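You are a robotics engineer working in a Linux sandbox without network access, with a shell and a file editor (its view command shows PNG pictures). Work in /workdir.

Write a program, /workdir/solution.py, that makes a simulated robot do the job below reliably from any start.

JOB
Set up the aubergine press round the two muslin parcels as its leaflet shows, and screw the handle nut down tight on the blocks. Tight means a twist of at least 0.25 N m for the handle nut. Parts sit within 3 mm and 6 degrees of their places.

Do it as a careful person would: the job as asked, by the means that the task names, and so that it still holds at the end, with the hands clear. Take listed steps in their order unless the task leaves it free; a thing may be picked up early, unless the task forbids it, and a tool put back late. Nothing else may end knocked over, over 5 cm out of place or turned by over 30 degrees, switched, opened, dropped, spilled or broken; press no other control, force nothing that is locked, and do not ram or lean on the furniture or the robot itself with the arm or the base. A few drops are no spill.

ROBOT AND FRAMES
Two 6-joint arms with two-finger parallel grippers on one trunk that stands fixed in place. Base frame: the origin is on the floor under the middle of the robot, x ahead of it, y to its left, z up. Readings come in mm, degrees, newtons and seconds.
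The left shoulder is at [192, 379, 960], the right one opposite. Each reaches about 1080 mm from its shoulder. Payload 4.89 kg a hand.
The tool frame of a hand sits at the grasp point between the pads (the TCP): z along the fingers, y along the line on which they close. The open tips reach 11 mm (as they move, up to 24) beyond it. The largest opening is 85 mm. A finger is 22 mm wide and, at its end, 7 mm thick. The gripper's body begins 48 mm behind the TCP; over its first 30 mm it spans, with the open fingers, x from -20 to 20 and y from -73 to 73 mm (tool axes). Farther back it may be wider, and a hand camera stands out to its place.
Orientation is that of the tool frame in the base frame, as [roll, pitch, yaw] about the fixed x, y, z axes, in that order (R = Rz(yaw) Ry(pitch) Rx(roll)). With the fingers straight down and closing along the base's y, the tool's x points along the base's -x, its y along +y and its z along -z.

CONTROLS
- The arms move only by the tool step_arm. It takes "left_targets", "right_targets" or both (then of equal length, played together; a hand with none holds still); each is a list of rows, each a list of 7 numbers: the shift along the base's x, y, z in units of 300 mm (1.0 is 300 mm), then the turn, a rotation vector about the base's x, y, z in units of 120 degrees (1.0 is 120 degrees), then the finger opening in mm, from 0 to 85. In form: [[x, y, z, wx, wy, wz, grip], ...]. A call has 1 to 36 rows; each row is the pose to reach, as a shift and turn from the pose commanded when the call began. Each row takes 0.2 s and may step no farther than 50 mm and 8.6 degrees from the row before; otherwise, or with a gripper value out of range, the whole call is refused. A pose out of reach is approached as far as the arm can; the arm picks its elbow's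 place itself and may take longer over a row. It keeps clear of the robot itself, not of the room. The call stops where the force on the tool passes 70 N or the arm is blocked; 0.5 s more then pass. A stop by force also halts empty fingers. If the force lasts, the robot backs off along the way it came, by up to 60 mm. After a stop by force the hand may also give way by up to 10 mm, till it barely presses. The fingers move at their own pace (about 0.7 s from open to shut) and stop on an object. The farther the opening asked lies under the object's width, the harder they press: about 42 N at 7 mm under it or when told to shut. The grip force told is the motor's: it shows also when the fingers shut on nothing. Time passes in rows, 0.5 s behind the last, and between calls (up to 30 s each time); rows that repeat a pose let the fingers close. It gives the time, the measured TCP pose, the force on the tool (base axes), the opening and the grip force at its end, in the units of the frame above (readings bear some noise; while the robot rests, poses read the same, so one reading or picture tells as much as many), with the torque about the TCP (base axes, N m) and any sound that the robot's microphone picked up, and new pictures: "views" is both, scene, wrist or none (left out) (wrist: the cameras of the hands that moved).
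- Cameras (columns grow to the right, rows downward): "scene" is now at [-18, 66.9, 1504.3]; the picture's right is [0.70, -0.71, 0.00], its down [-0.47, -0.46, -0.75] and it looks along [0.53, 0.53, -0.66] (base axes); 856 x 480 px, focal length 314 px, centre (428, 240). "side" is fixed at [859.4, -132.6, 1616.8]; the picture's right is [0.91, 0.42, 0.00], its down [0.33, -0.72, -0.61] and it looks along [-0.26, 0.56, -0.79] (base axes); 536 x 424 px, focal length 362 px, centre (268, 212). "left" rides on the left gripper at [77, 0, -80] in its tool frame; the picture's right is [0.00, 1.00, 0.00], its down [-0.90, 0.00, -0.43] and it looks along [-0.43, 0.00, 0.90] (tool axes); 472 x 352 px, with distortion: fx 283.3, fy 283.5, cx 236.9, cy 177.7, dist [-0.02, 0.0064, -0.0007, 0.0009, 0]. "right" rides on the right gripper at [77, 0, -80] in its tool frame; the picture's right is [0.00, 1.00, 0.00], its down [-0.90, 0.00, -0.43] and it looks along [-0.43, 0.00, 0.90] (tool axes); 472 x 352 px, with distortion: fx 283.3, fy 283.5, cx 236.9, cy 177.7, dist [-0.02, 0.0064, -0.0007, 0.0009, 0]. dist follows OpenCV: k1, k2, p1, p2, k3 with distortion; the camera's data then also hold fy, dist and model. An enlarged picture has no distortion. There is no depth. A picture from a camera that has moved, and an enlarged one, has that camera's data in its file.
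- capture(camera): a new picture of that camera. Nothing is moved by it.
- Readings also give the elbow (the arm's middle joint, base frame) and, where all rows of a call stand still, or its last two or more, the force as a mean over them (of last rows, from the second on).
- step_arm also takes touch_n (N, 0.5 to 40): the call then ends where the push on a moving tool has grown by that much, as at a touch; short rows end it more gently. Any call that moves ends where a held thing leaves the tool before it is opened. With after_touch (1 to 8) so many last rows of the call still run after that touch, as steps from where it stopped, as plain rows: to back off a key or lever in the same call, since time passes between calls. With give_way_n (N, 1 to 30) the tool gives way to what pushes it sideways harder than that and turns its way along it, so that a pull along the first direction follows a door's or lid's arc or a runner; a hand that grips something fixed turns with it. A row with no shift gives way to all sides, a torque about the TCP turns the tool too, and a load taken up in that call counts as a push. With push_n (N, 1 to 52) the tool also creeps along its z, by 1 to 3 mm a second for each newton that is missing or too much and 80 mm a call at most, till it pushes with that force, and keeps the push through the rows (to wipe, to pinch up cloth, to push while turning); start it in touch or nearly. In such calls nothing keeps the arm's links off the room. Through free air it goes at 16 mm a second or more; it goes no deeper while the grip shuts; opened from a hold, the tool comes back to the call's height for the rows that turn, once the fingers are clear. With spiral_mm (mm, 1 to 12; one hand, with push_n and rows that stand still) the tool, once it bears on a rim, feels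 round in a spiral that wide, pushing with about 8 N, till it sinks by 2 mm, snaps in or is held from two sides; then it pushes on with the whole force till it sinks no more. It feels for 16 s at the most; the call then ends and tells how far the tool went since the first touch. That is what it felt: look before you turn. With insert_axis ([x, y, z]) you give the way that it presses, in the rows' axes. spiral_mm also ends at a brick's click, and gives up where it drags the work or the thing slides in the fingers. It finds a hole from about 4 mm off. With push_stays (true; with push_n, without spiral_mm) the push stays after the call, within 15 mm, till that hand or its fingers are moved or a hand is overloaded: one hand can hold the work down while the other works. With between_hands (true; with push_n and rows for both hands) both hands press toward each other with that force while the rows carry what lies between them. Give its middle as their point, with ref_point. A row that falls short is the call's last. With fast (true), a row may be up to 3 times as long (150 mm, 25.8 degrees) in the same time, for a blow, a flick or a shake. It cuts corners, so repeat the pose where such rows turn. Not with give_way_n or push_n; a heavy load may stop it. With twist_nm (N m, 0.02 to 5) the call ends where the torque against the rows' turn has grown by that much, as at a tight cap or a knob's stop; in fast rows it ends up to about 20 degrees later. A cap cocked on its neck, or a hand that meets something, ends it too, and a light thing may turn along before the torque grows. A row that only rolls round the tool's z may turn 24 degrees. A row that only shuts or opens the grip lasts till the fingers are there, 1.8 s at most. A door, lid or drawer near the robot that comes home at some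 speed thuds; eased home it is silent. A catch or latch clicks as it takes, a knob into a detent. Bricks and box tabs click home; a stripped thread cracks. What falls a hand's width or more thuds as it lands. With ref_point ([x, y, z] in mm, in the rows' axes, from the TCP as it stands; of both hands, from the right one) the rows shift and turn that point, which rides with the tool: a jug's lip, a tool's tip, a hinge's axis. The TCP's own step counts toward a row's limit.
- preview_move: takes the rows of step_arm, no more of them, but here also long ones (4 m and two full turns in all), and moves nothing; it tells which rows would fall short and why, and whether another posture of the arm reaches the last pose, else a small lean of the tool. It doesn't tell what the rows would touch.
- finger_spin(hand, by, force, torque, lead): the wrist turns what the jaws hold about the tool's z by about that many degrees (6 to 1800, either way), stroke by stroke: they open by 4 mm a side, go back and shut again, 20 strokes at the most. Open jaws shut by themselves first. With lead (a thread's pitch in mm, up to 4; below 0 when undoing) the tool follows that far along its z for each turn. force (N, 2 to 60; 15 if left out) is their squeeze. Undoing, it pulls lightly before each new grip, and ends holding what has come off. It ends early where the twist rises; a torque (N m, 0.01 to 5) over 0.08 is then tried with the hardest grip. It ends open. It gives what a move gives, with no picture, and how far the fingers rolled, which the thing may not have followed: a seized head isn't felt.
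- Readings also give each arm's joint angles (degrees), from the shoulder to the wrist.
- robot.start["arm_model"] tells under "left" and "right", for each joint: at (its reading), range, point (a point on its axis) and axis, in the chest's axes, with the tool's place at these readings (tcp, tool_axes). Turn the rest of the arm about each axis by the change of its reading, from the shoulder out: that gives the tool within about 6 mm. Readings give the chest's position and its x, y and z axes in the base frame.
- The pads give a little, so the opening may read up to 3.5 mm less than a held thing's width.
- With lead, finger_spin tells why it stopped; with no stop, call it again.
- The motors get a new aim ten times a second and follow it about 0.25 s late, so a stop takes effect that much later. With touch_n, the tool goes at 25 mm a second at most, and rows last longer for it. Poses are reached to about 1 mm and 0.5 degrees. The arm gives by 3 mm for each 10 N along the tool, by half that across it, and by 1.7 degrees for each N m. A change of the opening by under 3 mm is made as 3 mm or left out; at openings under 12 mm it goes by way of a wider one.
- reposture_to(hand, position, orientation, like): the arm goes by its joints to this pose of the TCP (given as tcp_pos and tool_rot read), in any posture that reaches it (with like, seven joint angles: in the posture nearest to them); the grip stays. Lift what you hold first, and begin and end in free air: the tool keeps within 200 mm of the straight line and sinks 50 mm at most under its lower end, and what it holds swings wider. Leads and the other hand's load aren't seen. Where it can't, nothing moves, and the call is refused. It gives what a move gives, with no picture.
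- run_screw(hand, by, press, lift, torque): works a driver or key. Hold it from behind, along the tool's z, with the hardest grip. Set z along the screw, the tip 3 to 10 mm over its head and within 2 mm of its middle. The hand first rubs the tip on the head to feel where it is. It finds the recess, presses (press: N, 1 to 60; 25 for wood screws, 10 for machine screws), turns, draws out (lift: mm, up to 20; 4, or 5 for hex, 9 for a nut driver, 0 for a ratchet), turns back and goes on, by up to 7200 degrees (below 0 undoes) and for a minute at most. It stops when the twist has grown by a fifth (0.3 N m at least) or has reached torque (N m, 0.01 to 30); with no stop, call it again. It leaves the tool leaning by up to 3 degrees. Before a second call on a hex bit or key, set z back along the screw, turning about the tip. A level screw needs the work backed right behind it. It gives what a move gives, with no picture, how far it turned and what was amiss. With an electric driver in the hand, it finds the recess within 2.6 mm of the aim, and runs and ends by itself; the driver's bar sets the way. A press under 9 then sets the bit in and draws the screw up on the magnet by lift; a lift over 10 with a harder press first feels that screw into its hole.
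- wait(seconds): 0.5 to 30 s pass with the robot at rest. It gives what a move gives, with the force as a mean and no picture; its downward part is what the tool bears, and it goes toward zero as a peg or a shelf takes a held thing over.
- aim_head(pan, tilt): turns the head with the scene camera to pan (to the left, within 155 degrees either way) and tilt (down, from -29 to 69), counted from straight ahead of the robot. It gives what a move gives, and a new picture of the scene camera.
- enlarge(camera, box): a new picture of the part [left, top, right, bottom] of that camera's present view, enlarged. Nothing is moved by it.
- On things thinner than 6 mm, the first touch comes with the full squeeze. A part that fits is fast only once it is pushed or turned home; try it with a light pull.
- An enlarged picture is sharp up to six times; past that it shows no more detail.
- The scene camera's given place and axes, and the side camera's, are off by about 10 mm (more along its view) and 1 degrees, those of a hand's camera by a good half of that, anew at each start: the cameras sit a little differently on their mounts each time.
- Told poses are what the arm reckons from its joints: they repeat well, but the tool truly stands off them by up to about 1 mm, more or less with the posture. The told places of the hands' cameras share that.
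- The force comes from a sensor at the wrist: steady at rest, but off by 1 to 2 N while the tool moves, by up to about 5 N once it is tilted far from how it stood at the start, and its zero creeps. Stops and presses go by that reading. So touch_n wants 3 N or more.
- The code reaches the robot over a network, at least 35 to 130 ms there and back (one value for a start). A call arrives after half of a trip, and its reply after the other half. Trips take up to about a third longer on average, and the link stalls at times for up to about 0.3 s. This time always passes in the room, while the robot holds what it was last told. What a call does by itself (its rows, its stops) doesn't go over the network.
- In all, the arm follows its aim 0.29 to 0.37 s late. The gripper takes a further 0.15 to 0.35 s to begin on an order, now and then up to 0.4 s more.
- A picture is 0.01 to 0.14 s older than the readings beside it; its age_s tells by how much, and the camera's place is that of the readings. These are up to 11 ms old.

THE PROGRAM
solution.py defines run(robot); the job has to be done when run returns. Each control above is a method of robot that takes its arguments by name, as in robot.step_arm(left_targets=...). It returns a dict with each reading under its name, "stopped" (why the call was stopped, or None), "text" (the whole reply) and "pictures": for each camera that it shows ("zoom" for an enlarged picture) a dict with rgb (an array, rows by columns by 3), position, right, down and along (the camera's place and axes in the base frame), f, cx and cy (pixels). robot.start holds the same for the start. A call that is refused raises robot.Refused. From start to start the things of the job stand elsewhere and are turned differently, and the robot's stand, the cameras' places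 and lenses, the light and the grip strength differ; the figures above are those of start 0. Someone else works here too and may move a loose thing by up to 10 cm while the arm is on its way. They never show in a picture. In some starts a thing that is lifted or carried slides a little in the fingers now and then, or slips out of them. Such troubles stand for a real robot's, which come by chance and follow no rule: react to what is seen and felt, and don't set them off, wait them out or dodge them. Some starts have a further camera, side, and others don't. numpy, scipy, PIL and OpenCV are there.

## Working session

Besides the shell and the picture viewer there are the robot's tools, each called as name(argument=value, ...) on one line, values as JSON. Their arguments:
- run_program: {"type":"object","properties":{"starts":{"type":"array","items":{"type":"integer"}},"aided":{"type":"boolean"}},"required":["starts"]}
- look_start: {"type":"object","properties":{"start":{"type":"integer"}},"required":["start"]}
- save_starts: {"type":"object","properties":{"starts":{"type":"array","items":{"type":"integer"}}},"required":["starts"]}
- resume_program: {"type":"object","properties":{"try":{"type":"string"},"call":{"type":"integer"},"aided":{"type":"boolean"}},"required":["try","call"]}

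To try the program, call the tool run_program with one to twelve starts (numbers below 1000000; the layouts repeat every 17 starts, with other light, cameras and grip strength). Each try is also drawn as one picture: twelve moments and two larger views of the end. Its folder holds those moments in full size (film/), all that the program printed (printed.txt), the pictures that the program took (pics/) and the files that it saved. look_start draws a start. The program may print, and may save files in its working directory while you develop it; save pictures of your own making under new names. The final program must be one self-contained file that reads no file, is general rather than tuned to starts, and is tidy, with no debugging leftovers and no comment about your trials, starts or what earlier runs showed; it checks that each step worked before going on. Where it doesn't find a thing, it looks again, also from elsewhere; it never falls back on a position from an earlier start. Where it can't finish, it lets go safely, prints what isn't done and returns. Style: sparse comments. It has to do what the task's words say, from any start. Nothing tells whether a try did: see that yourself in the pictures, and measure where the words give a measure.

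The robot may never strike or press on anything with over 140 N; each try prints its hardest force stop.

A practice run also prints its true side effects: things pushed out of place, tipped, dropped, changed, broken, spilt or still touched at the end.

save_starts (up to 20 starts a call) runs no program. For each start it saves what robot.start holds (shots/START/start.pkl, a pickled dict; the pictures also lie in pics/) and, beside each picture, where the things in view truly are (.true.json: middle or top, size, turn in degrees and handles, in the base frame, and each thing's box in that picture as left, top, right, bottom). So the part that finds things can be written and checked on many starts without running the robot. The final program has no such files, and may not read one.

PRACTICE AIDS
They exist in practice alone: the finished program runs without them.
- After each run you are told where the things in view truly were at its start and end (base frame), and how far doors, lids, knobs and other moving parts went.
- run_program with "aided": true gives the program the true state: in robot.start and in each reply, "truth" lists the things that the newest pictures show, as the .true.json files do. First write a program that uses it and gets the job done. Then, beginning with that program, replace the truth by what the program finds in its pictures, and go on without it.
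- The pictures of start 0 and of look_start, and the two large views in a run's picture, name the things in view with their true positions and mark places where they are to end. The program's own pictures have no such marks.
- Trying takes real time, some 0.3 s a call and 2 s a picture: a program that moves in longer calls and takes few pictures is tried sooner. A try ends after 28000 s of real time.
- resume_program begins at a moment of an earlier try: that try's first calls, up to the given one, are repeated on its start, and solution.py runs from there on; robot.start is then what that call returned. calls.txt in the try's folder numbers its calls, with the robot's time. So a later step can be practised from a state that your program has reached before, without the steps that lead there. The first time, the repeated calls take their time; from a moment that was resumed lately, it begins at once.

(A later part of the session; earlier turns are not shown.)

```bash
cd /workdir; cat src/d_arm.py src/e_grasps.py
```

```text
# ---------------------------------------------------------------- arms

UPPER_ARM, FOREARM, WRIST_SIDE, WRIST_LINK, HAND_LENGTH = 425.0, 392.0, 134.0, 100.0, 242.0
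Posture = namedtuple("Posture", "swing bend roll wrist forearm")


def spin_and_tilt(pose):
    """Splits a tool's orientation into a spin about the vertical and a tilt from it."""
    axis = np.cross(-UP, pose[:3, 2])
    tilt = axis / max(norm(axis), 1e-9) * np.degrees(np.arctan2(norm(axis), -pose[2, 2]))
    return heading((turn(*-tilt) @ pose @ DOWN)[:, 0]), tilt


class Arm:
    def __init__(self, robot, name):
        self.robot, self.name = robot, name
        self.side = 1 if name == "left" else -1
        self.shoulder = np.add(robot.start["chest position"], robot.start["arm_model"][name]["point"][0])
        self.mount, self.cast, self.calibrated = np.eye(4), (-12, 10), False
        self.load, self.slid, self.offset, self.blocked = None, 0.0, np.zeros(3), []
        self.read(robot.start)
        self.opening = min(85.0, self.width)

    def read(self, reply):
        self.pose = shift(*(self.offset + reply[self.name + "_tcp_pos"]))
        self.pose[:3, :3] = Rotation.from_euler("xyz", reply[self.name + "_tool_rot"], degrees=True).as_matrix()
        self.force = np.array(reply[self.name + "_force"])
        self.torque = np.array(reply[self.name + "_torque"])
        self.width = reply[self.name + "_gripper_width"]
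        self.squeeze = reply[self.name + "_gripper_force"]
        self.stopped = reply["stopped"]

    def posture(self, pose, bend=20.0):
        """The elbow-up posture for a tool pose, or None if it is out of reach."""
        along = pose[:3, 2]
        wrist = pose[:3, 3] - HAND_LENGTH * along
        out = wrist - self.shoulder
        if norm(out[:2]) < 330:
            return None
        swing = np.radians(heading(out)) + self.side * np.arcsin(WRIST_SIDE / norm(out[:2]))
        ahead, beside = np.array([np.cos(swing), np.sin(swing), 0]), np.array([-np.sin(swing), np.cos(swing), 0])
        link = np.cross(along, beside)
        link /= norm(link)
        span = np.hypot((out - WRIST_LINK * link) @ ahead, (out - WRIST_LINK * link)[2])
        cosine = (span ** 2 - UPPER_ARM ** 2 - FOREARM ** 2) / (2 * UPPER_ARM * FOREARM)
        roll = np.degrees(np.arctan2(np.cross(pose[:3, 0], link) @ along, -link @ pose[:3, 0]))
        if not -0.85 < cosine < np.cos(np.radians(bend)) or abs(roll) > 185 - bend:
            return None
        joint = wrist - WRIST_LINK * link
        return Posture(np.degrees(swing), np.degrees(np.arccos(cosine)), roll,
                       wrist, joint + self.side * 127 * beside)

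    def between(self, a, b, length=45.0, angle=8.0):
        """Poses from a to b, turning the way that the wrist's range allows."""
        (spin_a, tilt_a), (spin_b, tilt_b) = spin_and_tilt(a), spin_and_tilt(b)
        spin = wrap(spin_b - spin_a)
        ends = [self.posture(pose, 5.0) for pose in (a, b)]
        if all(ends):
            rough = ends[1].swing - ends[1].roll - ends[0].swing + ends[0].roll
            spin = rough + wrap(spin - rough)
        count = max(1, int(np.ceil(max(norm((b - a)[:3, 3]) / length, (abs(spin) + norm(tilt_b - tilt_a)) / angle))))
        return [shift(*(a[:3, 3] + t * (b - a)[:3, 3])) @ turn(*(tilt_a + t * (tilt_b - tilt_a)))
                @ turn(z=spin_a + t * spin) @ DOWN for t in np.arange(1, count + 1) / count]

    def play(self, poses, opening=None, **options):
        """Runs through the poses, a row each, until the end or a stop."""
        self.opening = self.opening if opening is None else float(np.clip(opening, 0, 85))
        poses = list(poses)
        while poses:
            rows = []
            for pose in poses[:36]:
                rotation = Rotation.from_matrix(pose[:3, :3] @ self.pose[:3, :3].T).as_rotvec(degrees=True)
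                if rows and norm(rotation) > 170:
                    break
                rows.append([*(pose - self.pose)[:3, 3] / 300, *rotation / 120, self.opening])
            del poses[:len(rows)]
            self.read(self.robot.step_arm(**{self.name + "_targets": rows}, **options))
            if self.stopped:
                return False
        return True

    def move(self, *targets, opening=None, length=45.0, rest=1, **options):
        poses = [self.pose]
        for target in targets:
            poses += self.between(poses[-1], target, length)
        return self.play(poses[1:] + poses[-1:] * rest, opening, **options)

    def lower(self, target, straight, slow=5.0, touch=6.0, way=UP):
        """Goes to the target, in a straight line from that height and slowly at the end; stops at a touch."""
        height = min(straight, self.pose[2, 3] - target[2, 3])
        above, near = (shift(*way * h) @ target for h in (height, min(slow, height)))
        self.play(self.between(self.pose, above, 5.0, 2.0) + [above] + self.between(above, near, 5.0)
                  + self.between(near, target, 1.8) + [target], touch_n=touch)

    def feel_in(self):
        """Searches in a spiral for the seat of what the hand holds."""
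        rows = [[0] * 6 + [self.opening]] * 2
        self.read(self.robot.step_arm(**{self.name + "_targets": rows}, push_n=8, spiral_mm=3, insert_axis=[0, 0, -1]))

    def rise(self, height):
        self.move(raised(self.pose, min(height, 15)), raised(self.pose, height), length=18)

    def roll(self, angle, step=22.5, **options):
        """Turns the tool about its own axis; clockwise is positive for a hand that points down."""
        count = int(np.ceil(abs(angle) / step))
        rows = [[0, 0, 0, *self.pose[:3, 2] * angle * (k + 1) / count / 120, self.opening] for k in range(count)]
        self.read(self.robot.step_arm(**{self.name + "_targets": rows}, **options))
        return not self.stopped

    def grip(self, opening):
        self.play([self.pose] * 3, opening)

    @property
    def held(self):
        return Body(self.load.shape, self.pose @ self.load.pose)

    @property
    def bulk(self):
        """The hand and what it holds, as obstacles for the other one."""
        return [Body(gripper(round(self.width)), self.pose)] + ([self.held] if self.load else [])

    @property
    def gripping(self):
        return self.squeeze > 5 and self.width > self.opening + (2 if self.opening else 0.8)

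    def look(self, points=None):
        """A view from the hand's camera, enlarged to fit the points."""
        if points is None:
            picture = self.robot.capture(camera=self.name)["pictures"][self.name]
        else:
            local = apply(inv(self.pose @ CAMERA @ self.mount), points)
            pixels = local[:, :2] / np.maximum(local[:, 2:], 1) * HAND_FOCAL + HAND_PICTURE / 2
            low, high = np.clip(pixels.min(0) - 12, 0, HAND_PICTURE), np.clip(pixels.max(0) + 12, 0, HAND_PICTURE)
            half = HAND_PICTURE / 2 * np.clip(((high - low) / HAND_PICTURE).max(), 0.22, 0.98)
            middle = np.clip((low + high) / 2, half, HAND_PICTURE - half)
            picture = self.robot.enlarge(camera=self.name, box=np.r_[middle - half, middle + half].tolist())["pictures"]["zoom"]
        view = View(picture, self.mount, self.width, self.cast)
        self.offset += (view.tool - self.pose)[:3, 3]
        self.pose = view.tool
        return view

    def clearance(self, pose, obstacles, opening=None, limit=30.0):
        """The free space round the hand and the wrist; negative where they would hit or fall short."""
        posture = self.posture(pose, 12.0)
        if posture is None:
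            return -100.0
        hand = Body(gripper(round(self.opening if opening is None else opening)), pose)
        joints = np.array([posture.wrist, posture.forearm, (posture.wrist + posture.forearm) / 2])
        gaps = [limit, apply(pose, hand.shape.corners)[:, 2].min() + 3 - TABLE, joints[:, 2].min() - 70 - TABLE]
        for body in obstacles:
            gaps += [hand.gap(body, limit), body.distance(joints).min() - 70]
        return min(gaps)

    def viewpoints(self, target, distance, obstacles, aim=(0, 0)):
        """All free tool poses that have the target at that distance, aim degrees off the picture's middle."""
        poses = []
        for yaw, pitch in product(range(0, 360, 20), (-40, -25, -10, 5, 20, 35)):
            attitude = turn(z=yaw) @ turn(y=pitch) @ DOWN
            sight = apply(attitude @ CAMERA @ turn(*aim), (0, 0, distance))
            pose = shift(*(target - sight)) @ attitude
            high = apply(pose, gripper(85).corners)[:, 2].min() > TABLE + 135
            if high and self.posture(pose, 28.0) and self.clearance(pose, obstacles, 85) >= 25:
                poses.append(pose)
        return [pose for pose in poses if all(norm((pose - spot)[:3, 3]) > 90 for spot in self.blocked)]

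    def route(self, target, obstacles):
        """Waypoints of a free way to the target: straight, or up, across and down, or else by a random search."""
        def room(pose, sags=(0, 16)):
            gap = self.clearance(pose, obstacles, limit=16.0)
            for sag in sags if self.load else ():
                load = Body(self.load.shape, raised(pose @ self.load.pose, -sag))
                gap = min([gap, load.heights[0] - TABLE - 20] + [load.gap(body, 16.0) for body in obstacles])
            return gap

        def needed(pose):
            return min([15.0] + [slack + 0.1 * norm((pose - end)[:3, 3]) for end, slack in ends])

        def free(*stops):
            return all(room(p) >= needed(p) for a, b in zip(stops, stops[1:]) for p in self.between(a, b, 15.0, 6.0))

        if room(target, (0,)) < -1:
            raise Trouble(f"the {self.name} arm has no room at its goal")
        ends = [(end, room(end) - 3) for end in (self.pose, target)]
        top = max(self.pose[2, 3], target[2, 3])
        for height in (None, top, top + 35, top + 70, top + 110, top + 160):
            way = [] if height is None else [raised(p, height - p[2, 3]) for p in (self.pose, target)]
            if free(self.pose, *way, target):
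                return [*way, target]
        trees, random = ([[self.pose]], [[target]]), np.random.default_rng(0)
        for k in range(600):
            own, other = trees[k % 2], trees[1 - k % 2]
            way = own[random.integers(len(own))]
            turning = self.between(way[-1], other[0][0])
            pose = (turning[random.integers(len(turning))] if random.random() < 0.5 else way[-1]).copy()
            pose[:3, 3] = way[-1][:3, 3] + random.uniform((-90, -80, 0), (60, 80, 70)) * random.choice((0.4, 1))
            if free(way[-1], pose):
                own.append([*way, pose])
                rest = min(other, key=lambda w: norm((w[-1] - pose)[:3, 3]))
                if free(pose, rest[-1]):
                    way = (own[-1] + rest[::-1])[::1 - 2 * (k % 2)]
                    for i in range(len(way) - 2, 0, -1):
                        if free(way[i - 1], way[i + 1]):
                            del way[i]
                    return way[1:]
        raise Trouble(f"the {self.name} arm has no free way")

    def travel(self, target, obstacles, opening=None):
        self.move(*self.route(target, obstacles), opening=opening, rest=2)
        if self.stopped or norm((self.pose - target)[:3, 3]) > 6:
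            self.blocked.append(target)
            raise Trouble(f"the {self.name} arm didn't arrive ({self.stopped})")


# ---------------------------------------------------------------- parts and grasps

Grasp = namedtuple("Grasp", "pose width cost spare", defaults=[0.0])
Plan = namedtuple("Plan", "cost arm body start grasp opening goal")
Step = namedtuple("Step", "shape places")
Entry = namedtuple("Entry", "outward hover straight drop sag")
Part = namedtuple("Part", "count sure entry grasps clamps rests flips")


def pinches(tips, yaw, tilt, width, cost=0.0):
    """Both ways round to have the fingertips at a point of a part, closing along its y turned by yaw."""
    pose = shift(*tips) @ turn(z=yaw) @ turn(y=tilt) @ DOWN @ shift(z=-tip_reach(width))
    return [Grasp(pose @ turn(z=roll), width, cost + abs(tilt) / 10) for roll in (0, 180)]


def grasps_for(shape):
    """A positive tilt leans the hand toward the x that goes with the closing direction."""
    grasps = []
    for side in (-1, 1):
        if shape is STAVE:
            for tilt in (0, 10, 20, 30, 38)[side < 0:]:
                slant = side * np.radians(tilt)
                grasps += pinches((-17 * np.tan(slant), 0, 76.5 + 6 * np.sin(abs(slant))), 0, side * tilt, 12)
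                grasps += pinches((-13 * np.tan(slant), 0, 84), 0, side * tilt, 12, 3)
            for height, tilt in product((72, 50), (45, 60)):
                grasps += pinches((-3 * side, 0, height), 0, side * tilt, 12, 3)
            for tilt in (0, 15)[side < 0:]:
                grasps += pinches((0, -side * tilt / 5, 76), 90, side * tilt, 32, 4)
            for height, tilt in product((76, 62, 45), (30, 40, 50, 60)):
                back = 11 * np.cos(np.radians(tilt)) - 5
                grasps += pinches((0, side * back, height), 90, side * tilt, 32, 4 + abs(height - 62) / 20)
        elif shape is PARCEL:
            for offset, tilt in ((19, 12), (18, 20), (16, 30)):
                grasps += pinches((side * offset, 25, 25), 0, side * tilt, 34.5)
                grasps += pinches((side * (offset + 1), 25, 37), 0, side * tilt, 34.5, 3)
            for tilt in (35, 45, 55):
                grasps += pinches((0, 21 if side < 0 else 8.6 + 11 * np.cos(np.radians(tilt)), 19), 90, side * tilt, 81.3, 9)
        elif shape is HOOP:
            for yaw in range(0, 180, 15):
                grasps += pinches(apply(turn(z=yaw), (0, side * 59, 11)), yaw, 0, 16)
            for yaw, tilt in product(range(0, 180, 30), (-40, -20, 20, 40)):
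                grasps += pinches(apply(turn(z=yaw), (0, side * 59, 9 + abs(tilt) / 10)), yaw, tilt, 17, 3)
        elif shape is BOARD:
            for tilt in (0, 7, 14)[side < 0:]:
                grasps += pinches((0, 24.6, 22.5 + tilt / 10), 90, side * tilt, 12.4, tilt / 5)
            for tilt in (0, 15, 30):
                grasps += pinches((side * 17, 24.6, 13 + tilt / 6), 0, side * tilt, 12, 5)
        elif shape is BLOCK:
            for tilt in (0, 10, -10, 20, -20):
                grasps += pinches((side * 4, 0, 14), 0, tilt, 72)
            for tilt in (35, 45, 55):
                grasps += pinches((side, 0, 13), 0, side * tilt, 72)
            for tilt in (0, 12, 24, -12, 45):
                grasps += pinches((0, side * 21, 14), 90, side * tilt, 20, 2)
        elif shape is PAN:
            for yaw in range(0, 180, 20):
                grasps += pinches(apply(turn(z=yaw), (-7 * side, 0, 127)), yaw, side * 45, 12)
        else:
            for tilt in (0, 8, 20)[side < 0:]:
                grasps += pinches((0, 0, 13 + tilt / 5), 0, side * tilt, 29.5, tilt / 4)
    return grasps


def clamps_for(shape):
    """Where a fallen part can be pinched from any side: a point, the closing direction and the width there."""
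    x, y, z = np.eye(3)
    spokes = np.c_[arc(1, 12), np.zeros(12)]
    if shape is STAVE:
        return [(h * z, axis, width) for h in (14, 32, 50, 68, 86) for axis, width in ((x, 32), (y, 12))]
    if shape is PARCEL:
        return [((a, 24, 26), z, 51.5) for a in (-20, 0, 20)] + [((a, 25.4, 16), y, 34.5) for a in (-10, 0, 10)]
    if shape is HOOP:
        return [clamp for out in spokes for clamp in
                ((65.5 * out + 5 * z, out, 3), (59 * out + 14 * z, out, 16), (64 * out + 9.5 * z, z, 19))]
    if shape is BOARD:
        return [((0, 26.6, 4.7), y, 38), ((0, 24.6, 17), x, 64), ((0, 24.6, 13), z, 26)] + [
            clamp for side in (-1, 1) for clamp in (((17 * side, 24.6, 17), y, 12), ((31 * side, 24.6, 13), z, 26))]
    if shape is BLOCK:
        return [(12 * z, y, 72)] + [((0, a, 12), axis, width) for a in (-24, 0, 24) for axis, width in ((x, 20), (z, 24))]
    return [(1.5 * z, out, 56) for out in spokes[:6]] + [(20 * z, y, 29.5)] + [
        ((side * a, 0, 26), (0, *out[:2]), width) for out in spokes[:6] for side in (-1, 1) for a, width in ((28, 10), (48, 15))]


def part(shape, count, sure, entry, falls=(), flip=None):
    """What the job needs to know of a kind of part: falls turn it onto its other sides, flip onto itself."""
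    centred = shift(*-shape.middle)
    rests = [raised(fall @ centred, -Body(shape, fall @ centred).heights[0]) for fall in falls]
    flips = [] if flip is None else [inv(centred) @ flip @ centred]
    return shape, Part(count, sure, Entry(*entry), grasps_for(shape), clamps_for(shape),
                       [np.eye(4), *rests], [np.eye(4), *flips])


KIT = dict([part(PARCEL, 2, 0.42, (25, 46, 36, 0, 6)),
            part(STAVE, 8, 0.3, (12, 52, 44, 0, 9), (turn(x=90), turn(y=90)), turn(y=180)),
            part(HOOP, 1, 0.36, (0, 58, 54, 5, 3)),
            part(BOARD, 2, 0.3, (8, 50, 44, 0, 5)),
            part(BLOCK, 2, 0.45, (8, 34, 28, 0, 2.4), (turn(y=90),), turn(y=180)),
            part(NUT, 1, 0.22, (0, 44, 38, 0, 6)),
            part(PAN, 1, 1, (0, 0, 0, 0, 0))])
ROUND = (HOOP, NUT)
NUT_START, NUT_SEAT = 134.6, 123.5
HUB_GRASP = min(KIT[NUT].grasps, key=lambda grasp: grasp.cost)
RELEASE, PASS_BACK = 5.5, 75


def leaflet_steps():
    """Each step's shape with its equally good places in the pan's frame."""
    def turns(pose, step):
        return [pose @ turn(z=yaw) for yaw in range(0, 360, step)]
    steps = [Step(PARCEL, [turn(z=yaw) @ shift(0, 1.6, PLATFORM)]) for yaw in (0, 180)]
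    steps += [Step(STAVE, turns(turn(z=yaw) @ at(SLOT_RADIUS, 0, SLOT_FLOOR, 90), 180)) for yaw in range(0, 360, 45)]
    steps += [Step(HOOP, turns(shift(z=96.5), 15))]
    steps += [Step(BOARD, [at(0, 0, 77.5, yaw)]) for yaw in (0, 180)]
    steps += [Step(BLOCK, turns(shift(x, 0, 99.5), 180)) for x in (-SEAT_OFFSET, SEAT_OFFSET)]
    return steps + [Step(NUT, turns(shift(z=NUT_START), 15))]


STEPS = leaflet_steps()


def misfit(body, goals):
    """How far a body's middle is off the nearest of the goals, and by what angle."""
    errors = [(body.middle - apply(goal, body.shape.middle), norm(untwist(inv(goal) @ body.pose)[3:])) for goal in goals]
    offset, angle = min(errors, key=lambda error: error[1])
    return offset, lean(body.pose) if body.shape in ROUND else angle


def disorder(body, goals):
    """Over 1 where a part sits too far off its place, or nearly so."""
    offset, angle = misfit(body, goals)
    return max(norm(offset[:2]) / 2.6, abs(offset[2]) / 3, angle / 5)


def strain(arm, pose, rise):
    """A cost for a pose near the arm's limits; infinite if it, or the pose above it, is out of reach."""
    low = pose[2, 2] < -0.45 and arm.posture(pose, 16.0)
    high = low and arm.posture(raised(pose, rise), 16.0)
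    if not high:
        return np.inf
    return max(0, 40 - min(low.bend, high.bend)) / 8 + max(0, abs(low.roll) - 110) / 40


def strains(arms, shape, poses):
    """The cost of holding a part at each pose, by each arm, with each grasp."""
    return np.array([[[strain(arm, pose @ grasp.pose, 60) + grasp.cost / 2 for grasp in KIT[shape].grasps]
                      for arm in arms] for pose in poses])


def twins(body):
    return [body.pose @ flip for flip in KIT[body.shape].flips]


def upright(body):
    return max(pose[2, 2] for pose in twins(body)) > 0.98


def patch(pose):
    """A name for the place of a tool's fingertips."""
    return tuple(apply(pose, (0, 0, 20)) // 25)


def best_plan(arms, body, goals, obstacles, shunned):
    """The cheapest way for one arm to take a part and set it at one of the goals, or None."""
    starts, grasps, best = twins(body), KIT[body.shape].grasps, None

    @lru_cache(maxsize=None)
    def taking(start, arm, grasp):
        for play in (16, 12, 7, 4):
            opening = min(85, grasps[grasp].width + play)
            room = arm.clearance(starts[start] @ grasps[grasp].pose, obstacles, opening, 6.0)
            if room > min(2, play - 3.5):
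                return room + play, opening
        return -np.inf, None

    costs = strains(arms, body.shape, starts)[:, None] + strains(arms, body.shape, goals)
    for index in np.argsort(costs, axis=None):
        start, goal, arm, k = np.unravel_index(index, costs.shape)
        cost, arm, grasp = costs.flat[index], arms[arm], grasps[k]
        if cost >= (best.cost if best else np.inf):
            break
        room, opening = taking(start, arm, k)
        cost += (22 - room) / 4 + shunned[arm, id(grasp)] + shunned[patch(starts[start] @ grasp.pose)]
        if cost < (best.cost if best else np.inf):
            room = arm.clearance(goals[goal] @ grasp.pose, obstacles, min(85, grasp.width + RELEASE - 1), 6.0)
            if room >= 0 and (best is None or cost + (6 - room) / 4 < best.cost):
                best = Plan(cost + (6 - room) / 4, arm, body, starts[start], grasp, opening, goals[goal])
    return best


def relay_plan(arms, body, stops, goals, obstacles, shunned):
    """A plan that stands a part at one of the stops so that it can go on to a goal from there, or None."""
    if not stops or not best_plan(arms, body, twins(body), obstacles, shunned):
        return None
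    costs = strains(arms, body.shape, stops)
    there, onward = (strains(arms, body.shape, poses).min(0) + costs for poses in (twins(body), goals))
    costs = there.min((1, 2)) + onward.min((1, 2))
    found = []
    for k in np.argsort(costs)[:80]:
        if costs[k] >= min([cost for cost, _ in found], default=np.inf) - 1:
            break
        first = best_plan(arms, body, [stops[k]], obstacles, shunned)
        second = first and best_plan(arms, Body(body.shape, stops[k]), goals, obstacles, Counter())
        if second:
            found.append((first.cost + second.cost, first))
    return min(found, key=lambda option: option[0])[1] if found else None


def way_up(pose):
    """The steepest way out between a tool's pads, for a rise of one mm."""
    closing = pose[:3, 1]
    return (UP - closing[2] * closing) / (1 - closing[2] ** 2)


def rescues(arms, body, obstacles, shunned):
    """Plans without a goal that take a fallen part from any side, the cheapest first."""
    options = []
    for (point, axis, width), tilt, depth, roll in product(KIT[body.shape].clamps, range(-54, 55, 18), (12, 6, 1), (0, 180)):
        closing = body.pose[:3, :3] @ axis
        if abs(closing[2]) < 0.75:
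            pose = (at(*apply(body.pose, point), heading(closing) - 90) @ turn(x=np.degrees(np.arcsin(closing[2])))
                    @ turn(y=tilt) @ DOWN @ turn(z=roll) @ shift(z=depth - tip_reach(width)))
            cost = lean(pose) / 25 - depth / 4 + norm(point - body.shape.middle) / 15 + shunned[patch(pose)]
            options += [(cost + strain(arm, pose, 60), arm, pose, width, depth) for arm in arms]
    for cost, arm, pose, width, depth in sorted((option for option in options if option[0] < np.inf), key=lambda option: option[0]):
        way = [shift(*way_up(pose) * height) @ pose for height in (0, 10, 22, 45)]
        for opening in (width + 15, width + 7):
            if all(arm.clearance(stage, [body, *obstacles], opening, 3.0) > 2 for stage in way):
                yield Plan(cost, arm, body, body.pose, Grasp(inv(body.pose) @ pose, width, 0, depth - 1), opening, None)
                break


def drags(arms, body, moves, obstacles):
    """For each move in turn, arms and poses that have the shut fingertips on a part's top; the best first."""
    def top(point):
        column = point + np.outer(np.arange(110), UP)
        return column[np.flatnonzero(body.distance(column) < 0).max()]

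    core = apply(body.pose, body.shape.core)
    tops = [top(core[np.argmin(norm(core[:, :2] - spot, axis=1))])
            for spot in body.middle[:2] + np.vstack([(0, 0), arc(0.55 * body.shape.radius, 6)])]
    hands = []
    for yaw, tilt, roll in product(range(0, 360, 20), (5, 20, 32, 44, 55), range(0, 360, 90)):
        attitude = turn(z=yaw) @ turn(y=tilt) @ turn(z=roll) @ DOWN
        corners = apply(attitude, gripper(0).corners)
        hands.append(shift(*-corners[corners[:, 2] < corners[:, 2].min() + 0.1].mean(0)) @ attitude)
    touches = [(arm, shift(*point) @ hand, point - body.middle) for arm, point, hand in product(arms, tops, hands)]
    touches = [(strain(arm, pose, 40) + lean(pose) / 20, arm, pose, lever) for arm, pose, lever in touches]
    touches = [touch for touch in touches if touch[0] < np.inf and touch[1].clearance(touch[2], obstacles, 0, 3.0) > 2]
    for move in moves:
        way = np.r_[move, 0] / norm(move)
        for _, arm, pose, _ in sorted(touches, key=lambda t: t[0] + abs(np.cross(way, t[3])[2]) / 8 - way @ t[3] / 20):
            if all(arm.clearance(shift(*move * share) @ pose, obstacles, 0, 3.0) > 2 for share in (1, 0.66, 0.33)):
                yield arm, pose, move


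def can_pass(shape, giving, taking):
    """Whether a part can go from one grasp to another, with each hand coming and going along its fingers."""
    part = Body(shape, np.eye(4))
    return -0.55 < giving.pose[:3, 2] @ taking.pose[:3, 2] < 0.5 and all(
        Body(gripper(round(min(85, moving.width + play))), moving.pose @ shift(z=-back)).gap(other, 6.0) > room
        for back in (0, 15, 35) for moving, still, play in ((taking, giving, 13), (giving, taking, 8))
        for other, room in ((Body(gripper(round(still.width)), still.pose), 4), (part, 1.5)))


def meeting(shape, hands, spots, obstacles):
    """A part's pose at one of the spots at which both arms reach it with their grasps, or None."""
    left, right = (grasp.pose[:3, 2] for arm, grasp in sorted(hands, key=lambda hand: -hand[0].side))
    across, up = (right - left) / norm(right - left), -(left + right) / norm(left + right)
    attitude = np.eye(4)
    attitude[:3, :3] = np.cross(across, up), across, up
    poses = [at(*spot, yaw) @ attitude @ shift(*-shape.middle) for spot in spots for yaw in (0, 25, -25)]
    costs = [sum(strain(arm, pose @ grasp.pose, 0) for arm, grasp in hands) + pose[2, 3] / 100 for pose in poses]
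    for k in np.argsort(costs)[:np.isfinite(costs).sum()]:
        if min(map(Body(shape, poses[k]).gap, obstacles)) > 29 and all(
                arm.clearance(poses[k] @ grasp.pose @ shift(z=-back), obstacles, grasp.width) > 20
                for arm, grasp in hands for back in (0, PASS_BACK)):
            return poses[k]
    return None


def passing_plans(arms, body, stops, spots, obstacles, shunned):
    """One arm's plan to take a fallen part and the other's to take it over and stand it up, or None."""
    shape, grasps = body.shape, KIT[body.shape].grasps
    if len(arms) < 2 or not stops:
        return None
    costs = strains(arms, shape, stops)
    for first in islice(rescues(arms, body, obstacles, shunned), 80):
        other = 1 - arms.index(first.arm)
        for k in np.argsort(costs[:, other].min(0)):
            taker, grasp = arms[other], grasps[k]
            firm = not (shape is BOARD and grasp.pose[0, 1] ** 2 > 0.5)
            if firm and costs[:, other, k].min() < 6 and can_pass(shape, first.grasp, grasp):
                opening = min(85, grasp.width + 13)
                goal = next((stops[j] for j in np.argsort(costs[:, other, k]) if costs[j, other, k] < 6
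                             and taker.clearance(stops[j] @ grasp.pose, obstacles, opening, 6.0) > 2), None)
                pose = None if goal is None else meeting(shape, [(first.arm, first.grasp), (taker, grasp)], spots, obstacles)
                if pose is not None:
                    return first, Plan(0, taker, body, pose, grasp, opening, goal)
    return None
```

```bash
cd /workdir; sed -n 1,420p src/f_job.py
```

```text
# ---------------------------------------------------------------- the bench

class Bench:
    """Knows where things are, and looks for them."""

    def __init__(self, robot):
        self.robot = robot
        self.arms = [Arm(robot, name) for name in HANDS]
        self.pan = self.frame = None
        self.fixtures, self.loose, self.built = [], [], {}
        self.views, self.homes, self.refuted, self.vain_searches = [], [], [], 0

    def things(self, *without):
        return [body for body in (self.pan, *self.loose, *self.built.values()) if body and body not in without]

    def obstacles(self, *without):
        return self.things(*without) + self.fixtures

    def missing(self, shape):
        return KIT[shape].count - sum(body.shape is shape for body in self.things())

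    def in_press(self, body):
        return body.heights[0] > TRAY + 3 and norm((body.middle - self.pan.middle)[:2]) < 90

    @property
    def ready(self):
        return [arm for arm in self.arms if arm.calibrated]

    def park(self, arm):
        """Draws an arm back toward its shoulder, as far from the pan as the room allows."""
        places = [shift(*arm.shoulder[:2]) @ turn(z=bearing) @ shift(470, 0, 1080) @ DOWN for bearing in range(-25, 26, 5)]
        places = [place for place in places if arm.clearance(place, self.fixtures, 85) > 25] or places
        pan = np.zeros(3) if self.pan is None else self.pan.middle
        place = max(places, key=lambda p: arm.side * np.cross(pan - arm.shoulder, p[:3, 3] - arm.shoulder)[2])
        if norm((place - arm.pose)[:3, 3]) > 60:
            arm.travel(place, self.obstacles() + self.arms[arm is self.arms[0]].bulk)

    def employ(self, arm):
        for other in self.arms:
            if other is not arm:
                self.park(other)

    def head_views(self):
        yield View(self.robot.start["pictures"]["scene"])
        for arm in self.arms:
            self.park(arm)
        for pan in (0, 40, -40):
            yield View(self.robot.aim_head(pan=pan, tilt=40)["pictures"]["scene"])
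        if "side" in self.robot.start["pictures"]:
            yield View(self.robot.capture(camera="side")["pictures"]["side"])

    def find_press(self, first=0):
        for view in islice(self.head_views(), first, None):
            centre = spot_pan(view, (750, 0), 750)
            table = None if centre is None else spot_table(view, centre)
            if table is not None:
                leaflet = spot_leaflet(view, centre)
                self.pan, self.frame = Body(PAN, at(*centre, TABLE)), table
                self.fixtures = [Body(ROOM, table), Body(LEAFLET, table @ shift(y=200) if leaflet is None else leaflet)]
                return
        raise Trouble("the pan on its table isn't in sight")

    def calibrate(self, arm):
        """Finds the hand camera's mount and the pan from six views of it."""
        poses = []
        for distance, *aim in ((250, 0, 0), (330, 10, 22), (330, 10, -22), (250, 0, 0), (380, -14, 0), (300, 14, 0)):
            options = arm.viewpoints(self.pan.pose[:3, 3] + 25 * UP, distance, self.obstacles(), aim)
            options = [p for p in options if (p @ CAMERA)[2, 2] < -0.72]
            if options:
                poses.append(max(options, key=lambda p: -0.01 * lean(p) + min(
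                    [2.0] + [norm(p[:3, :3] - q[:3, :3]) for q in poses])))
        if len(poses) < 5:
            return
        self.employ(arm)
        sightings = []
        for pose in 3 * sorted(poses, key=lambda p: arm.posture(p).roll):
            arm.travel(pose, self.obstacles(), opening=85)
            view = arm.look(apply(self.pan.pose, prism(arc(115), 0, 30)))
            pan = sight_pan(view, self.pan.pose[:2, 3])
            if pan is None:
                centre = spot_pan(arm.look(), self.pan.pose[:2, 3], 250)
                self.pan.pose = self.pan.pose if centre is None else at(*centre, TABLE)
                continue
            self.pan.pose = at(*pan.pose[:2, 3], TABLE)
            sightings = [*sightings, (view, pan)][-len(poses):]
            result = solve_mount(sightings) if len(sightings) == len(poses) else None
            if result is not None:
                (arm.mount, self.pan.pose), arm.cast, arm.calibrated = result, table_colour(sightings), True
                log("cal", arm.name, untwist(arm.mount), self.pan)
                return

    def views_of(self, spot, points=None):
        """Three views of a spot on the table from different sides, enlarged to the points if there are any."""
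        target, views = np.r_[spot[:2], TABLE + 50], []
        arm = min(self.ready, key=lambda a: norm(a.shoulder - target))
        self.employ(arm)
        options = arm.viewpoints(target, 400, self.obstacles(), (8, 0)) or arm.viewpoints(target, 520, self.obstacles(), (8, 0))
        outward = np.sign(apply(inv(self.frame), target)[0]) or 1
        for x, y in ((-95, -160), (105, -90), (5, 80))[:len(options)]:
            eye, now = target + self.frame[:3, :3] @ (outward * x, y, 0), arm.posture(arm.pose, 5)
            costs = [norm((p @ CAMERA)[:2, 3] - eye[:2]) + 0.4 * abs(arm.posture(p).roll - (now.roll if now else 0))
                     for p in options]
            arm.travel(options.pop(np.argmin(costs)), self.obstacles(), opening=85)
            views.append(arm.look(points))
        if points is None:
            self.views = (self.views + views)[-9:]
        return views

    def on_table(self, body, views):
        x, y, _ = apply(inv(self.frame), body.middle)
        showing = sum(view.shows(body.middle[None], self.fixtures)[0] for view in views)
        return abs(x) < HALF_WIDTH and y > -FRONT - 15 and showing > 1 and min(map(body.gap, self.fixtures)) > -10

    def resting(self, views, spot, shapes, fallen):
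        """Candidates for the missing parts of these shapes that rest level round a spot."""
        for shape in filter(self.missing, shapes):
            for rest in KIT[shape].rests[:None if fallen else 1]:
                for body in search(shape, views, spot, 280, rest=rest, count=KIT[shape].count + 3):
                    if self.on_table(body, views):
                        fit(body, views, on_level(body, height=3), windows=(3, 2, 1.5))
                        merit = likeness(body, views) / KIT[shape].sure
                        settle(body, views, self.things())
                        yield merit, body

    def borne(self, body):
        """Whether the table or other things lie under a body on all sides of its middle."""
        points = apply(body.pose, body.shape.points)
        touching = (points[:, 2] < TRAY + 14) | np.any([other.distance(points) < 8 for other in self.obstacles()], axis=0)
        return ((points[touching] - body.middle)[:, :2] @ arc(1, 8).T > -6).any(0).all()

    def slanted(self, views, spot, half):
        """Candidates for the missing parts that lie anyhow round a spot."""
        for shape in filter(self.missing, KIT):
            for body in tumble(shape, views, spot, half, self.obstacles()):
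                fit(body, views, anyhow(body), self.things(), (3, 2, 1.5))
                if self.on_table(body, views) and self.borne(body):
                    yield likeness(body, views, self.things()) / max(KIT[shape].sure, 0.36), body

    def examine(self, body):
        """Measures a candidate from close by, at whatever slant it lies; None if it isn't there."""
        views, others = self.views_of(body.middle, body.middle + prism(arc(body.shape.radius + 12), 0, 0)), self.things()
        if len(views) < 2:
            return None
        tries = [Body(body.shape, body.pose), *tumble(body.shape, views, body.middle, 80, self.obstacles())]
        sure, seen = best_fit([other for other in tries if norm(other.middle - body.middle) < 45], views, anyhow, others)
        held, level = best_fit([Body(body.shape, body.pose)], views, lambda b: on_level(b, height=1), others)
        log("examine", body, held, seen, sure, likeness(seen, views, others), view=views[0], bodies=[seen])
        seen = level if held > sure - 0.04 else seen
        sure = np.median([support(seen, [view], others) for view in views])
        return seen if sure > 0.6 and likeness(seen, views, others) > KIT[body.shape].sure else None

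    def adopt(self, candidates, checked=False):
        """Takes the best candidates for loose parts; if checked, only after a close look."""
        misses = 0
        for merit, body in sorted(candidates, key=lambda candidate: -candidate[0]):
            doubted = sum(norm(body.middle - spot) < 30 for spot in self.refuted) > 1
            if merit > 1 and self.missing(body.shape) and body.overlap(self.things()) < 0.25 and not doubted:
                seen = self.examine(body) if checked else body
                if seen is not None and seen.overlap(self.things()) < 0.25:
                    self.loose.append(seen)
                    log("found", seen, merit)
                else:
                    self.refuted.append(body.middle)
                    misses += 1
                    if misses == 2:
                        return

    def survey(self):
        for x, shapes in ((-265, (STAVE, HOOP)), (265, (PARCEL, BOARD, BLOCK, NUT))):
            spot = apply(self.frame, (x, 25, 0))
            views = self.views_of(spot)
            for fallen in (False, True) if views else ():
                self.adopt(self.resting(views, spot, shapes, fallen))
        self.homes = [Body(body.shape, body.pose) for body in self.loose if body.shape is not STAVE and lean(body.pose) < 5]

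    def look_round(self, spot):
        """Looks afresh at everything round a spot."""
        views = self.views_of(spot)
        if not views:
            return
        if norm((self.pan.middle - spot)[:2]) < 180:
            self.find_pan(views)
            self.review()
        for body in [body for body in self.loose if not self.in_press(body)]:
            corners = apply(body.pose, body.shape.corners)
            showing = [v for v in views if v.frames(corners).all() and v.shows(corners, self.obstacles(body)).mean() > 0.6]
            if norm((body.middle - spot)[:2]) < 230 and len(showing) > 1 and support(body, showing, self.things(body)) < 0.4:
                self.loose.remove(body)
                log("gone", body)
        self.adopt(self.resting(views, spot, KIT, True), checked=True)
        self.adopt(self.slanted(views, spot, 210), checked=True)

    def seek(self, near):
        """Searches the table, from near a spot outward, until no part is missing."""
        spots = apply(self.frame, [(-265, 25, 0), (265, 25, 0), (0, -40, 0), (-330, 200, 0), (330, 200, 0),
                                   (-450, -40, 0), (450, -40, 0)])
        for spot in sorted(spots, key=lambda spot: norm((spot - near)[:2])):
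            if any(map(self.missing, KIT)) and self.vain_searches < 2:
                self.look_round(spot)
        self.vain_searches += any(map(self.missing, KIT))

    def find_pan(self, views):
        def merit(pan):
            built = [Body(b.shape, pan.pose @ inv(self.pan.pose) @ b.pose) for b in self.built.values()]
            fit(pan, views, on_level(pan), built, (3, 2, 1.5, 1))
            spout = np.mean([is_red(v, apply(pan.pose, box(-6, 6, -99, -92, 22, 23))) for v in views])
            return support(pan, views, built) + 0.1 * spout
        guesses = [self.pan, *search(PAN, views, self.pan.middle, 150, TABLE, count=2)]
        pans = [Body(PAN, guess.pose @ turn(z=yaw)) for guess in guesses for yaw in range(0, 360, 45)]
        best, pan = max(((merit(pan), pan) for pan in pans), key=lambda option: option[0])
        log("find_pan", pan, best, view=views[0], bodies=[pan])
        if best > 0.45:
            self.move_press(pan.pose)

    def move_press(self, pose):
        for body in list(filter(self.in_press, self.things(self.pan))):
            body.pose = pose @ inv(self.pan.pose) @ body.pose
        self.pan.pose = pose

    def measure_pan(self, views, held=()):
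        """Measures the pan's place anew; False if too little of it shows there."""
        pan, others = Body(PAN, self.pan.pose), [*filter(self.in_press, self.things(self.pan)), *held]
        fit(pan, views, on_level(pan, 2, 1), others, (2, 1.5, 1, 0.8))
        log("pan", untwist(inv(self.pan.pose) @ pan.pose)[[0, 1, 5]], support(pan, views, others), view=views[0], bodies=[pan] + others)
        if support(pan, views, others) < 0.45:
            return False
        self.move_press(pan.pose)
        return True

    def check_press(self, view, held=()):
        """Makes sure of the press's place; where little of the pan shows, the parts in it vouch for it."""
        if not self.measure_pan([view], held):
            if sum(support(body, [view], [*self.things(body), *held]) > 0.6 for body in self.built.values()) < 2:
                raise Lost(self.pan)

    def places(self, k):
        return [self.pan.pose @ place for place in STEPS[k].places]

    def sight_in_press(self, shape, views):
        """Forgets the parts of a shape in the press, and gives those that the views show there.

        While a part is missing it may hide others, so those already set are kept.
        """
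        doubted = self.loose if any(map(self.missing, KIT)) else self.things()
        known = [body for body in doubted if body.shape is shape and self.in_press(body)]
        self.built = {k: body for k, body in self.built.items() if body not in known}
        self.loose = [body for body in self.loose if body not in known]
        places = [self.places(k)[0] for k, step in enumerate(STEPS) if step.shape is shape]
        tries = [Body(shape, pose) for pose in places + [body.pose for body in known]]
        tries += search(shape, views, self.pan.middle, 110, places[0][2, 3], count=KIT[shape].count + 1)
        ranked, found = [], []
        for body in tries:
            others = self.things() + [other for other in known if other.gap(body) > -1]
            fit(body, views, on_level(body, height=1, tilt=1), others, (3, 2, 1.5, 1))
            ranked.append((support(body, views, others), body))
        for merit, body in sorted(ranked, key=lambda option: -option[0]):
            if all(body.gap(other) > -1 for other in found + self.things() if other.shape is shape):
                log("  in press", body, merit, *misfit(body, [min((p for k, s in enumerate(STEPS) if s.shape is shape for p in self.places(k)), key=lambda p: norm(p - body.pose))]), "*" * int(merit > 0.63))
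                found += [body] if merit > 0.63 else []
        return found[:self.missing(shape)]

    def review(self):
        """Works out afresh which of the topmost parts sit in their places; those that sit wrong count as loose."""
        views = self.views_of(self.pan.middle, apply(self.pan.pose, prism(arc(95), 0, 150)))
        first = min(k for k in range(len(STEPS) + 1) if k not in self.built)
        if len(views) < 2 or first == len(STEPS):
            return
        self.measure_pan(views)
        shape, found = STEPS[first].shape, self.sight_in_press(STEPS[first].shape, views)
        if first and not found:
            shape, found = STEPS[first - 1].shape, self.sight_in_press(STEPS[first - 1].shape, views)
        self.loose += found
        for body, k in product(found, [k for k, step in enumerate(STEPS) if step.shape is shape]):
            error = disorder(body, self.places(k))
            if error < 1 or error < 1.5 and not best_plan(self.ready, body, self.places(k), self.obstacles(body), Counter()):
                self.loose.remove(body)
                self.built[k] = body
        log("review", len(self.built), len(self.loose), view=views[0], bodies=found)
        self.adopt(self.slanted(views, self.pan.middle, 120), checked=True)

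    def bare(self, points, views):
        """How much of the table under the points the views show bare."""
        table, other = bare_table(points * (1, 1, 0) + TABLE * UP, views, self.things())
        return table.sum() / max(table.sum() + other.sum(), 1)

    def press_moves(self):
        """Shifts that take the press to a free place on the bare table."""
        views, moves = self.views_of(self.pan.middle), []
        others = [body for body in self.loose + self.fixtures if not self.in_press(body)]
        for x, y in product(range(-60, 61, 15), range(-150, 81, 10)) if views else ():
            move = shift(*self.frame[:3, :3] @ (x, y, 0))
            pan = Body(PAN, move @ self.pan.pose)
            if (apply(inv(self.frame), pan.middle)[1] > 110 - FRONT and min(map(pan.gap, others)) > 8
                    and self.bare(apply(pan.pose, prism(arc(98), 0, 0)), views) > 0.93):
                moves.append(move)
        return moves

    def open_places(self, shape, reach):
        """Places with so much room round them: on the bare table near the pan, or where a part of this kind stood."""
        patch, spots = np.vstack([prism(arc(r, 10), TABLE, TABLE) for r in (reach / 2, reach)]), []
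        grid = ground(self.pan.middle, 240, 20, TABLE + 10).reshape(-1, 3)
        room = np.min([body.distance(grid) for body in self.obstacles()], axis=0)
        for spot in sorted(grid[room > reach + 15, :2], key=lambda p: norm(p - self.pan.middle[:2]) + 0.3 * norm(p)):
            table, other = bare_table(patch + np.r_[spot, 0], self.views, self.things())
            if (table > 0).all() and other.sum() < 0.08 * table.sum() and all(norm(spot - s) > 45 for s in spots):
                spots.append(spot)
        homes = [(*home.middle[:2], home.heights[0]) for home in self.homes if home.shape is shape]
        return [(*spot, TABLE) for spot in spots[:10]] + homes

    def stops(self, shape, *without):
        """Poses in which a part can stand upright for a while."""
        places = self.open_places(shape, norm((shape.corners - shape.middle)[:, :2], axis=1).max() + 12)
        poses = [at(*place, yaw) @ shift(*-shape.middle[:2]) for place in places for yaw in range(0, 360, 30)]
        return [pose for pose in poses if min(map(Body(shape, pose).gap, self.obstacles(*without))) > 4]


# ---------------------------------------------------------------- the job

TWIST_AIM, TWIST_ENOUGH = 0.46, 0.36


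class Job(Bench):
    def __init__(self, robot):
        super().__init__(robot)
        self.surveyed = self.tight = False
        self.doubts, self.shunned = [], Counter()

    def goals(self, k):
        """The poses of step k's part.

        A parcel's leave a finger's room beside the other parcel, a block's run through the boards' seats.
        """
        shape, places = STEPS[k]
        if shape is PARCEL and 1 - k in self.built:
            inward = (inv(self.places(1 - k)[0]) @ self.built[1 - k].pose)[1, 3]
            places = [places[0] @ shift(y=np.clip(-inward, 0, 0.8))]
        if shape is BLOCK:
            seats = [apply(inv(self.pan.pose) @ board.pose, [(x, 24.6, 0) for x in (-SEAT_OFFSET, SEAT_OFFSET)])
                     for board in self.built.values() if board.shape is BOARD]
            a, b = (pair[abs(pair[:, 0] - places[0][0, 3]).argmin()] for pair in seats)
            places = [at((a[0] + b[0]) / 2, 0, places[0][2, 3], heading(a - b) + yaw) for yaw in (-90, 90)]
        return [raised(self.pan.pose @ place, KIT[shape].entry.drop) for place in places]

    def options(self, k):
        """The parts for step k with their direct plans: fallen ones first, then those that leave the easiest ones."""
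        shape, goals = STEPS[k].shape, self.goals(k)
        bodies = [body for body in self.loose if body.shape is shape]
        later = [j for j, step in enumerate(STEPS) if step.shape is shape and j != k and j not in self.built]
        taking = [strains(self.ready, shape, twins(body)).min(0) for body in bodies]
        setting = [strains(self.ready, shape, self.goals(j)).min(0) for j in later]
        costs = np.array([[min((a + b).min(), 10) for b in setting] for a in taking]).reshape(len(bodies), len(later))
        options = []
        for i, body in enumerate(bodies):
            rest = np.delete(costs, i, 0)
            plan = best_plan(self.ready, body, goals, self.hindrances(body), self.shunned)
            cost = rest[linear_sum_assignment(rest)].sum() + (plan.cost if plan else 14)
            options.append(((upright(body), cost), body, plan))
        return [option[1:] for option in sorted(options, key=lambda option: option[0])]

    def hindrances(self, body):
        """What the hand must keep clear of with this part; the hoop is let go just above the staves."""
        return self.obstacles(body, *(other for other in self.built.values() if body.shape is HOOP and other.shape is STAVE))

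    def set_part(self, k):
        """Sets step k's part, or brings one to where it can be set from."""
        shape = STEPS[k].shape
        if all(body.shape is not shape for body in self.loose):
            self.seek(self.pan.middle)
        options = self.options(k)
        for body, direct in options:
            plan = direct or relay_plan(self.ready, body, self.stops(shape, body), self.goals(k), self.hindrances(body), self.shunned)
            if plan is not None:
                log("plan", k, plan.body, plan.arm.name, lean(plan.grasp.pose), plan.grasp.width, plan.opening, plan.cost, "direct" if direct else "RELAY %s" % plan.goal[:2, 3])
                self.shunned[plan.arm, id(plan.grasp)] += 1
                self.take(plan)
                return self.put(plan.arm, k, plan.goal) if direct else self.set_down(plan.arm, plan.goal)
            if not upright(body) and self.rescue(body):
                return
        if not any(self.rescue(body) for body, _ in options if upright(body)):
            raise Trouble(f"no {shape.name} can be brought to its place", (options[0][0] if options else self.pan).middle)

    def rescue(self, body):
        """Gets a fallen part upright, or at least into the open; False if there is no way."""
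        others = self.obstacles(body)
        spots = apply(self.frame, list(product(range(-240, 241, 80), (-110, -30), (120, 200))))
        first, second = passing_plans(self.ready, body, self.stops(body.shape, body), spots, others, self.shunned) or (
            next(rescues(self.ready, body, others, self.shunned), None), None)
        if first is None:
            return body.heights[0] < TRAY + 10 and (self.draw_out(body) or self.make_room(body))
        log("rescue", body, body.pose[2, 2], first.arm.name, lean(body.pose @ first.grasp.pose), first.grasp.width, first.opening, *([] if second is None else ["PASS", second.start[:3, 3], lean(second.start @ second.grasp.pose), second.grasp.width, second.goal[:3, 3]]))
        self.shunned[patch(body.pose @ first.grasp.pose)] += 1
        self.take(first)
        if second is None:
            self.put_aside(first.arm)
        else:
            self.pass_on(first.arm, second)
        return True

    def pass_on(self, giver, plan):
        """Hands the held part to the other arm, which stands it on the table."""
        taker, grasp = plan.arm, plan.grasp
        giver.travel(plan.start @ inv(giver.load.pose), self.obstacles())
        taker.travel(giver.held.pose @ grasp.pose @ shift(z=-PASS_BACK), self.obstacles() + giver.bulk, plan.opening)
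        self.check_hold(giver, giver.look(self.around_load(giver)))
        grip = giver.held.pose @ grasp.pose
        taker.move(grip @ shift(z=-PASS_BACK), grip, length=5, touch_n=6)
        arrived = norm((taker.pose - grip)[:3, 3]) < 4
        if arrived:
            taker.grip(grasp.width - 8)
        log("pass", untwist(inv(grip) @ taker.pose), taker.width, taker.force, taker.stopped, view=taker.look(), bodies=[giver.held])
        passed = arrived and taker.gripping and abs(taker.width + 0.5 - grasp.width) < 3
        if passed:
            taker.load, taker.slid, giver.load = Body(giver.load.shape, inv(taker.pose) @ giver.held.pose), 0.0, None
        idle = giver if passed else taker
        idle.grip(giver.width + 8 if passed else plan.opening)
        idle.move(idle.pose @ shift(z=-PASS_BACK), length=10)
        self.park(idle)
        if not passed:
```

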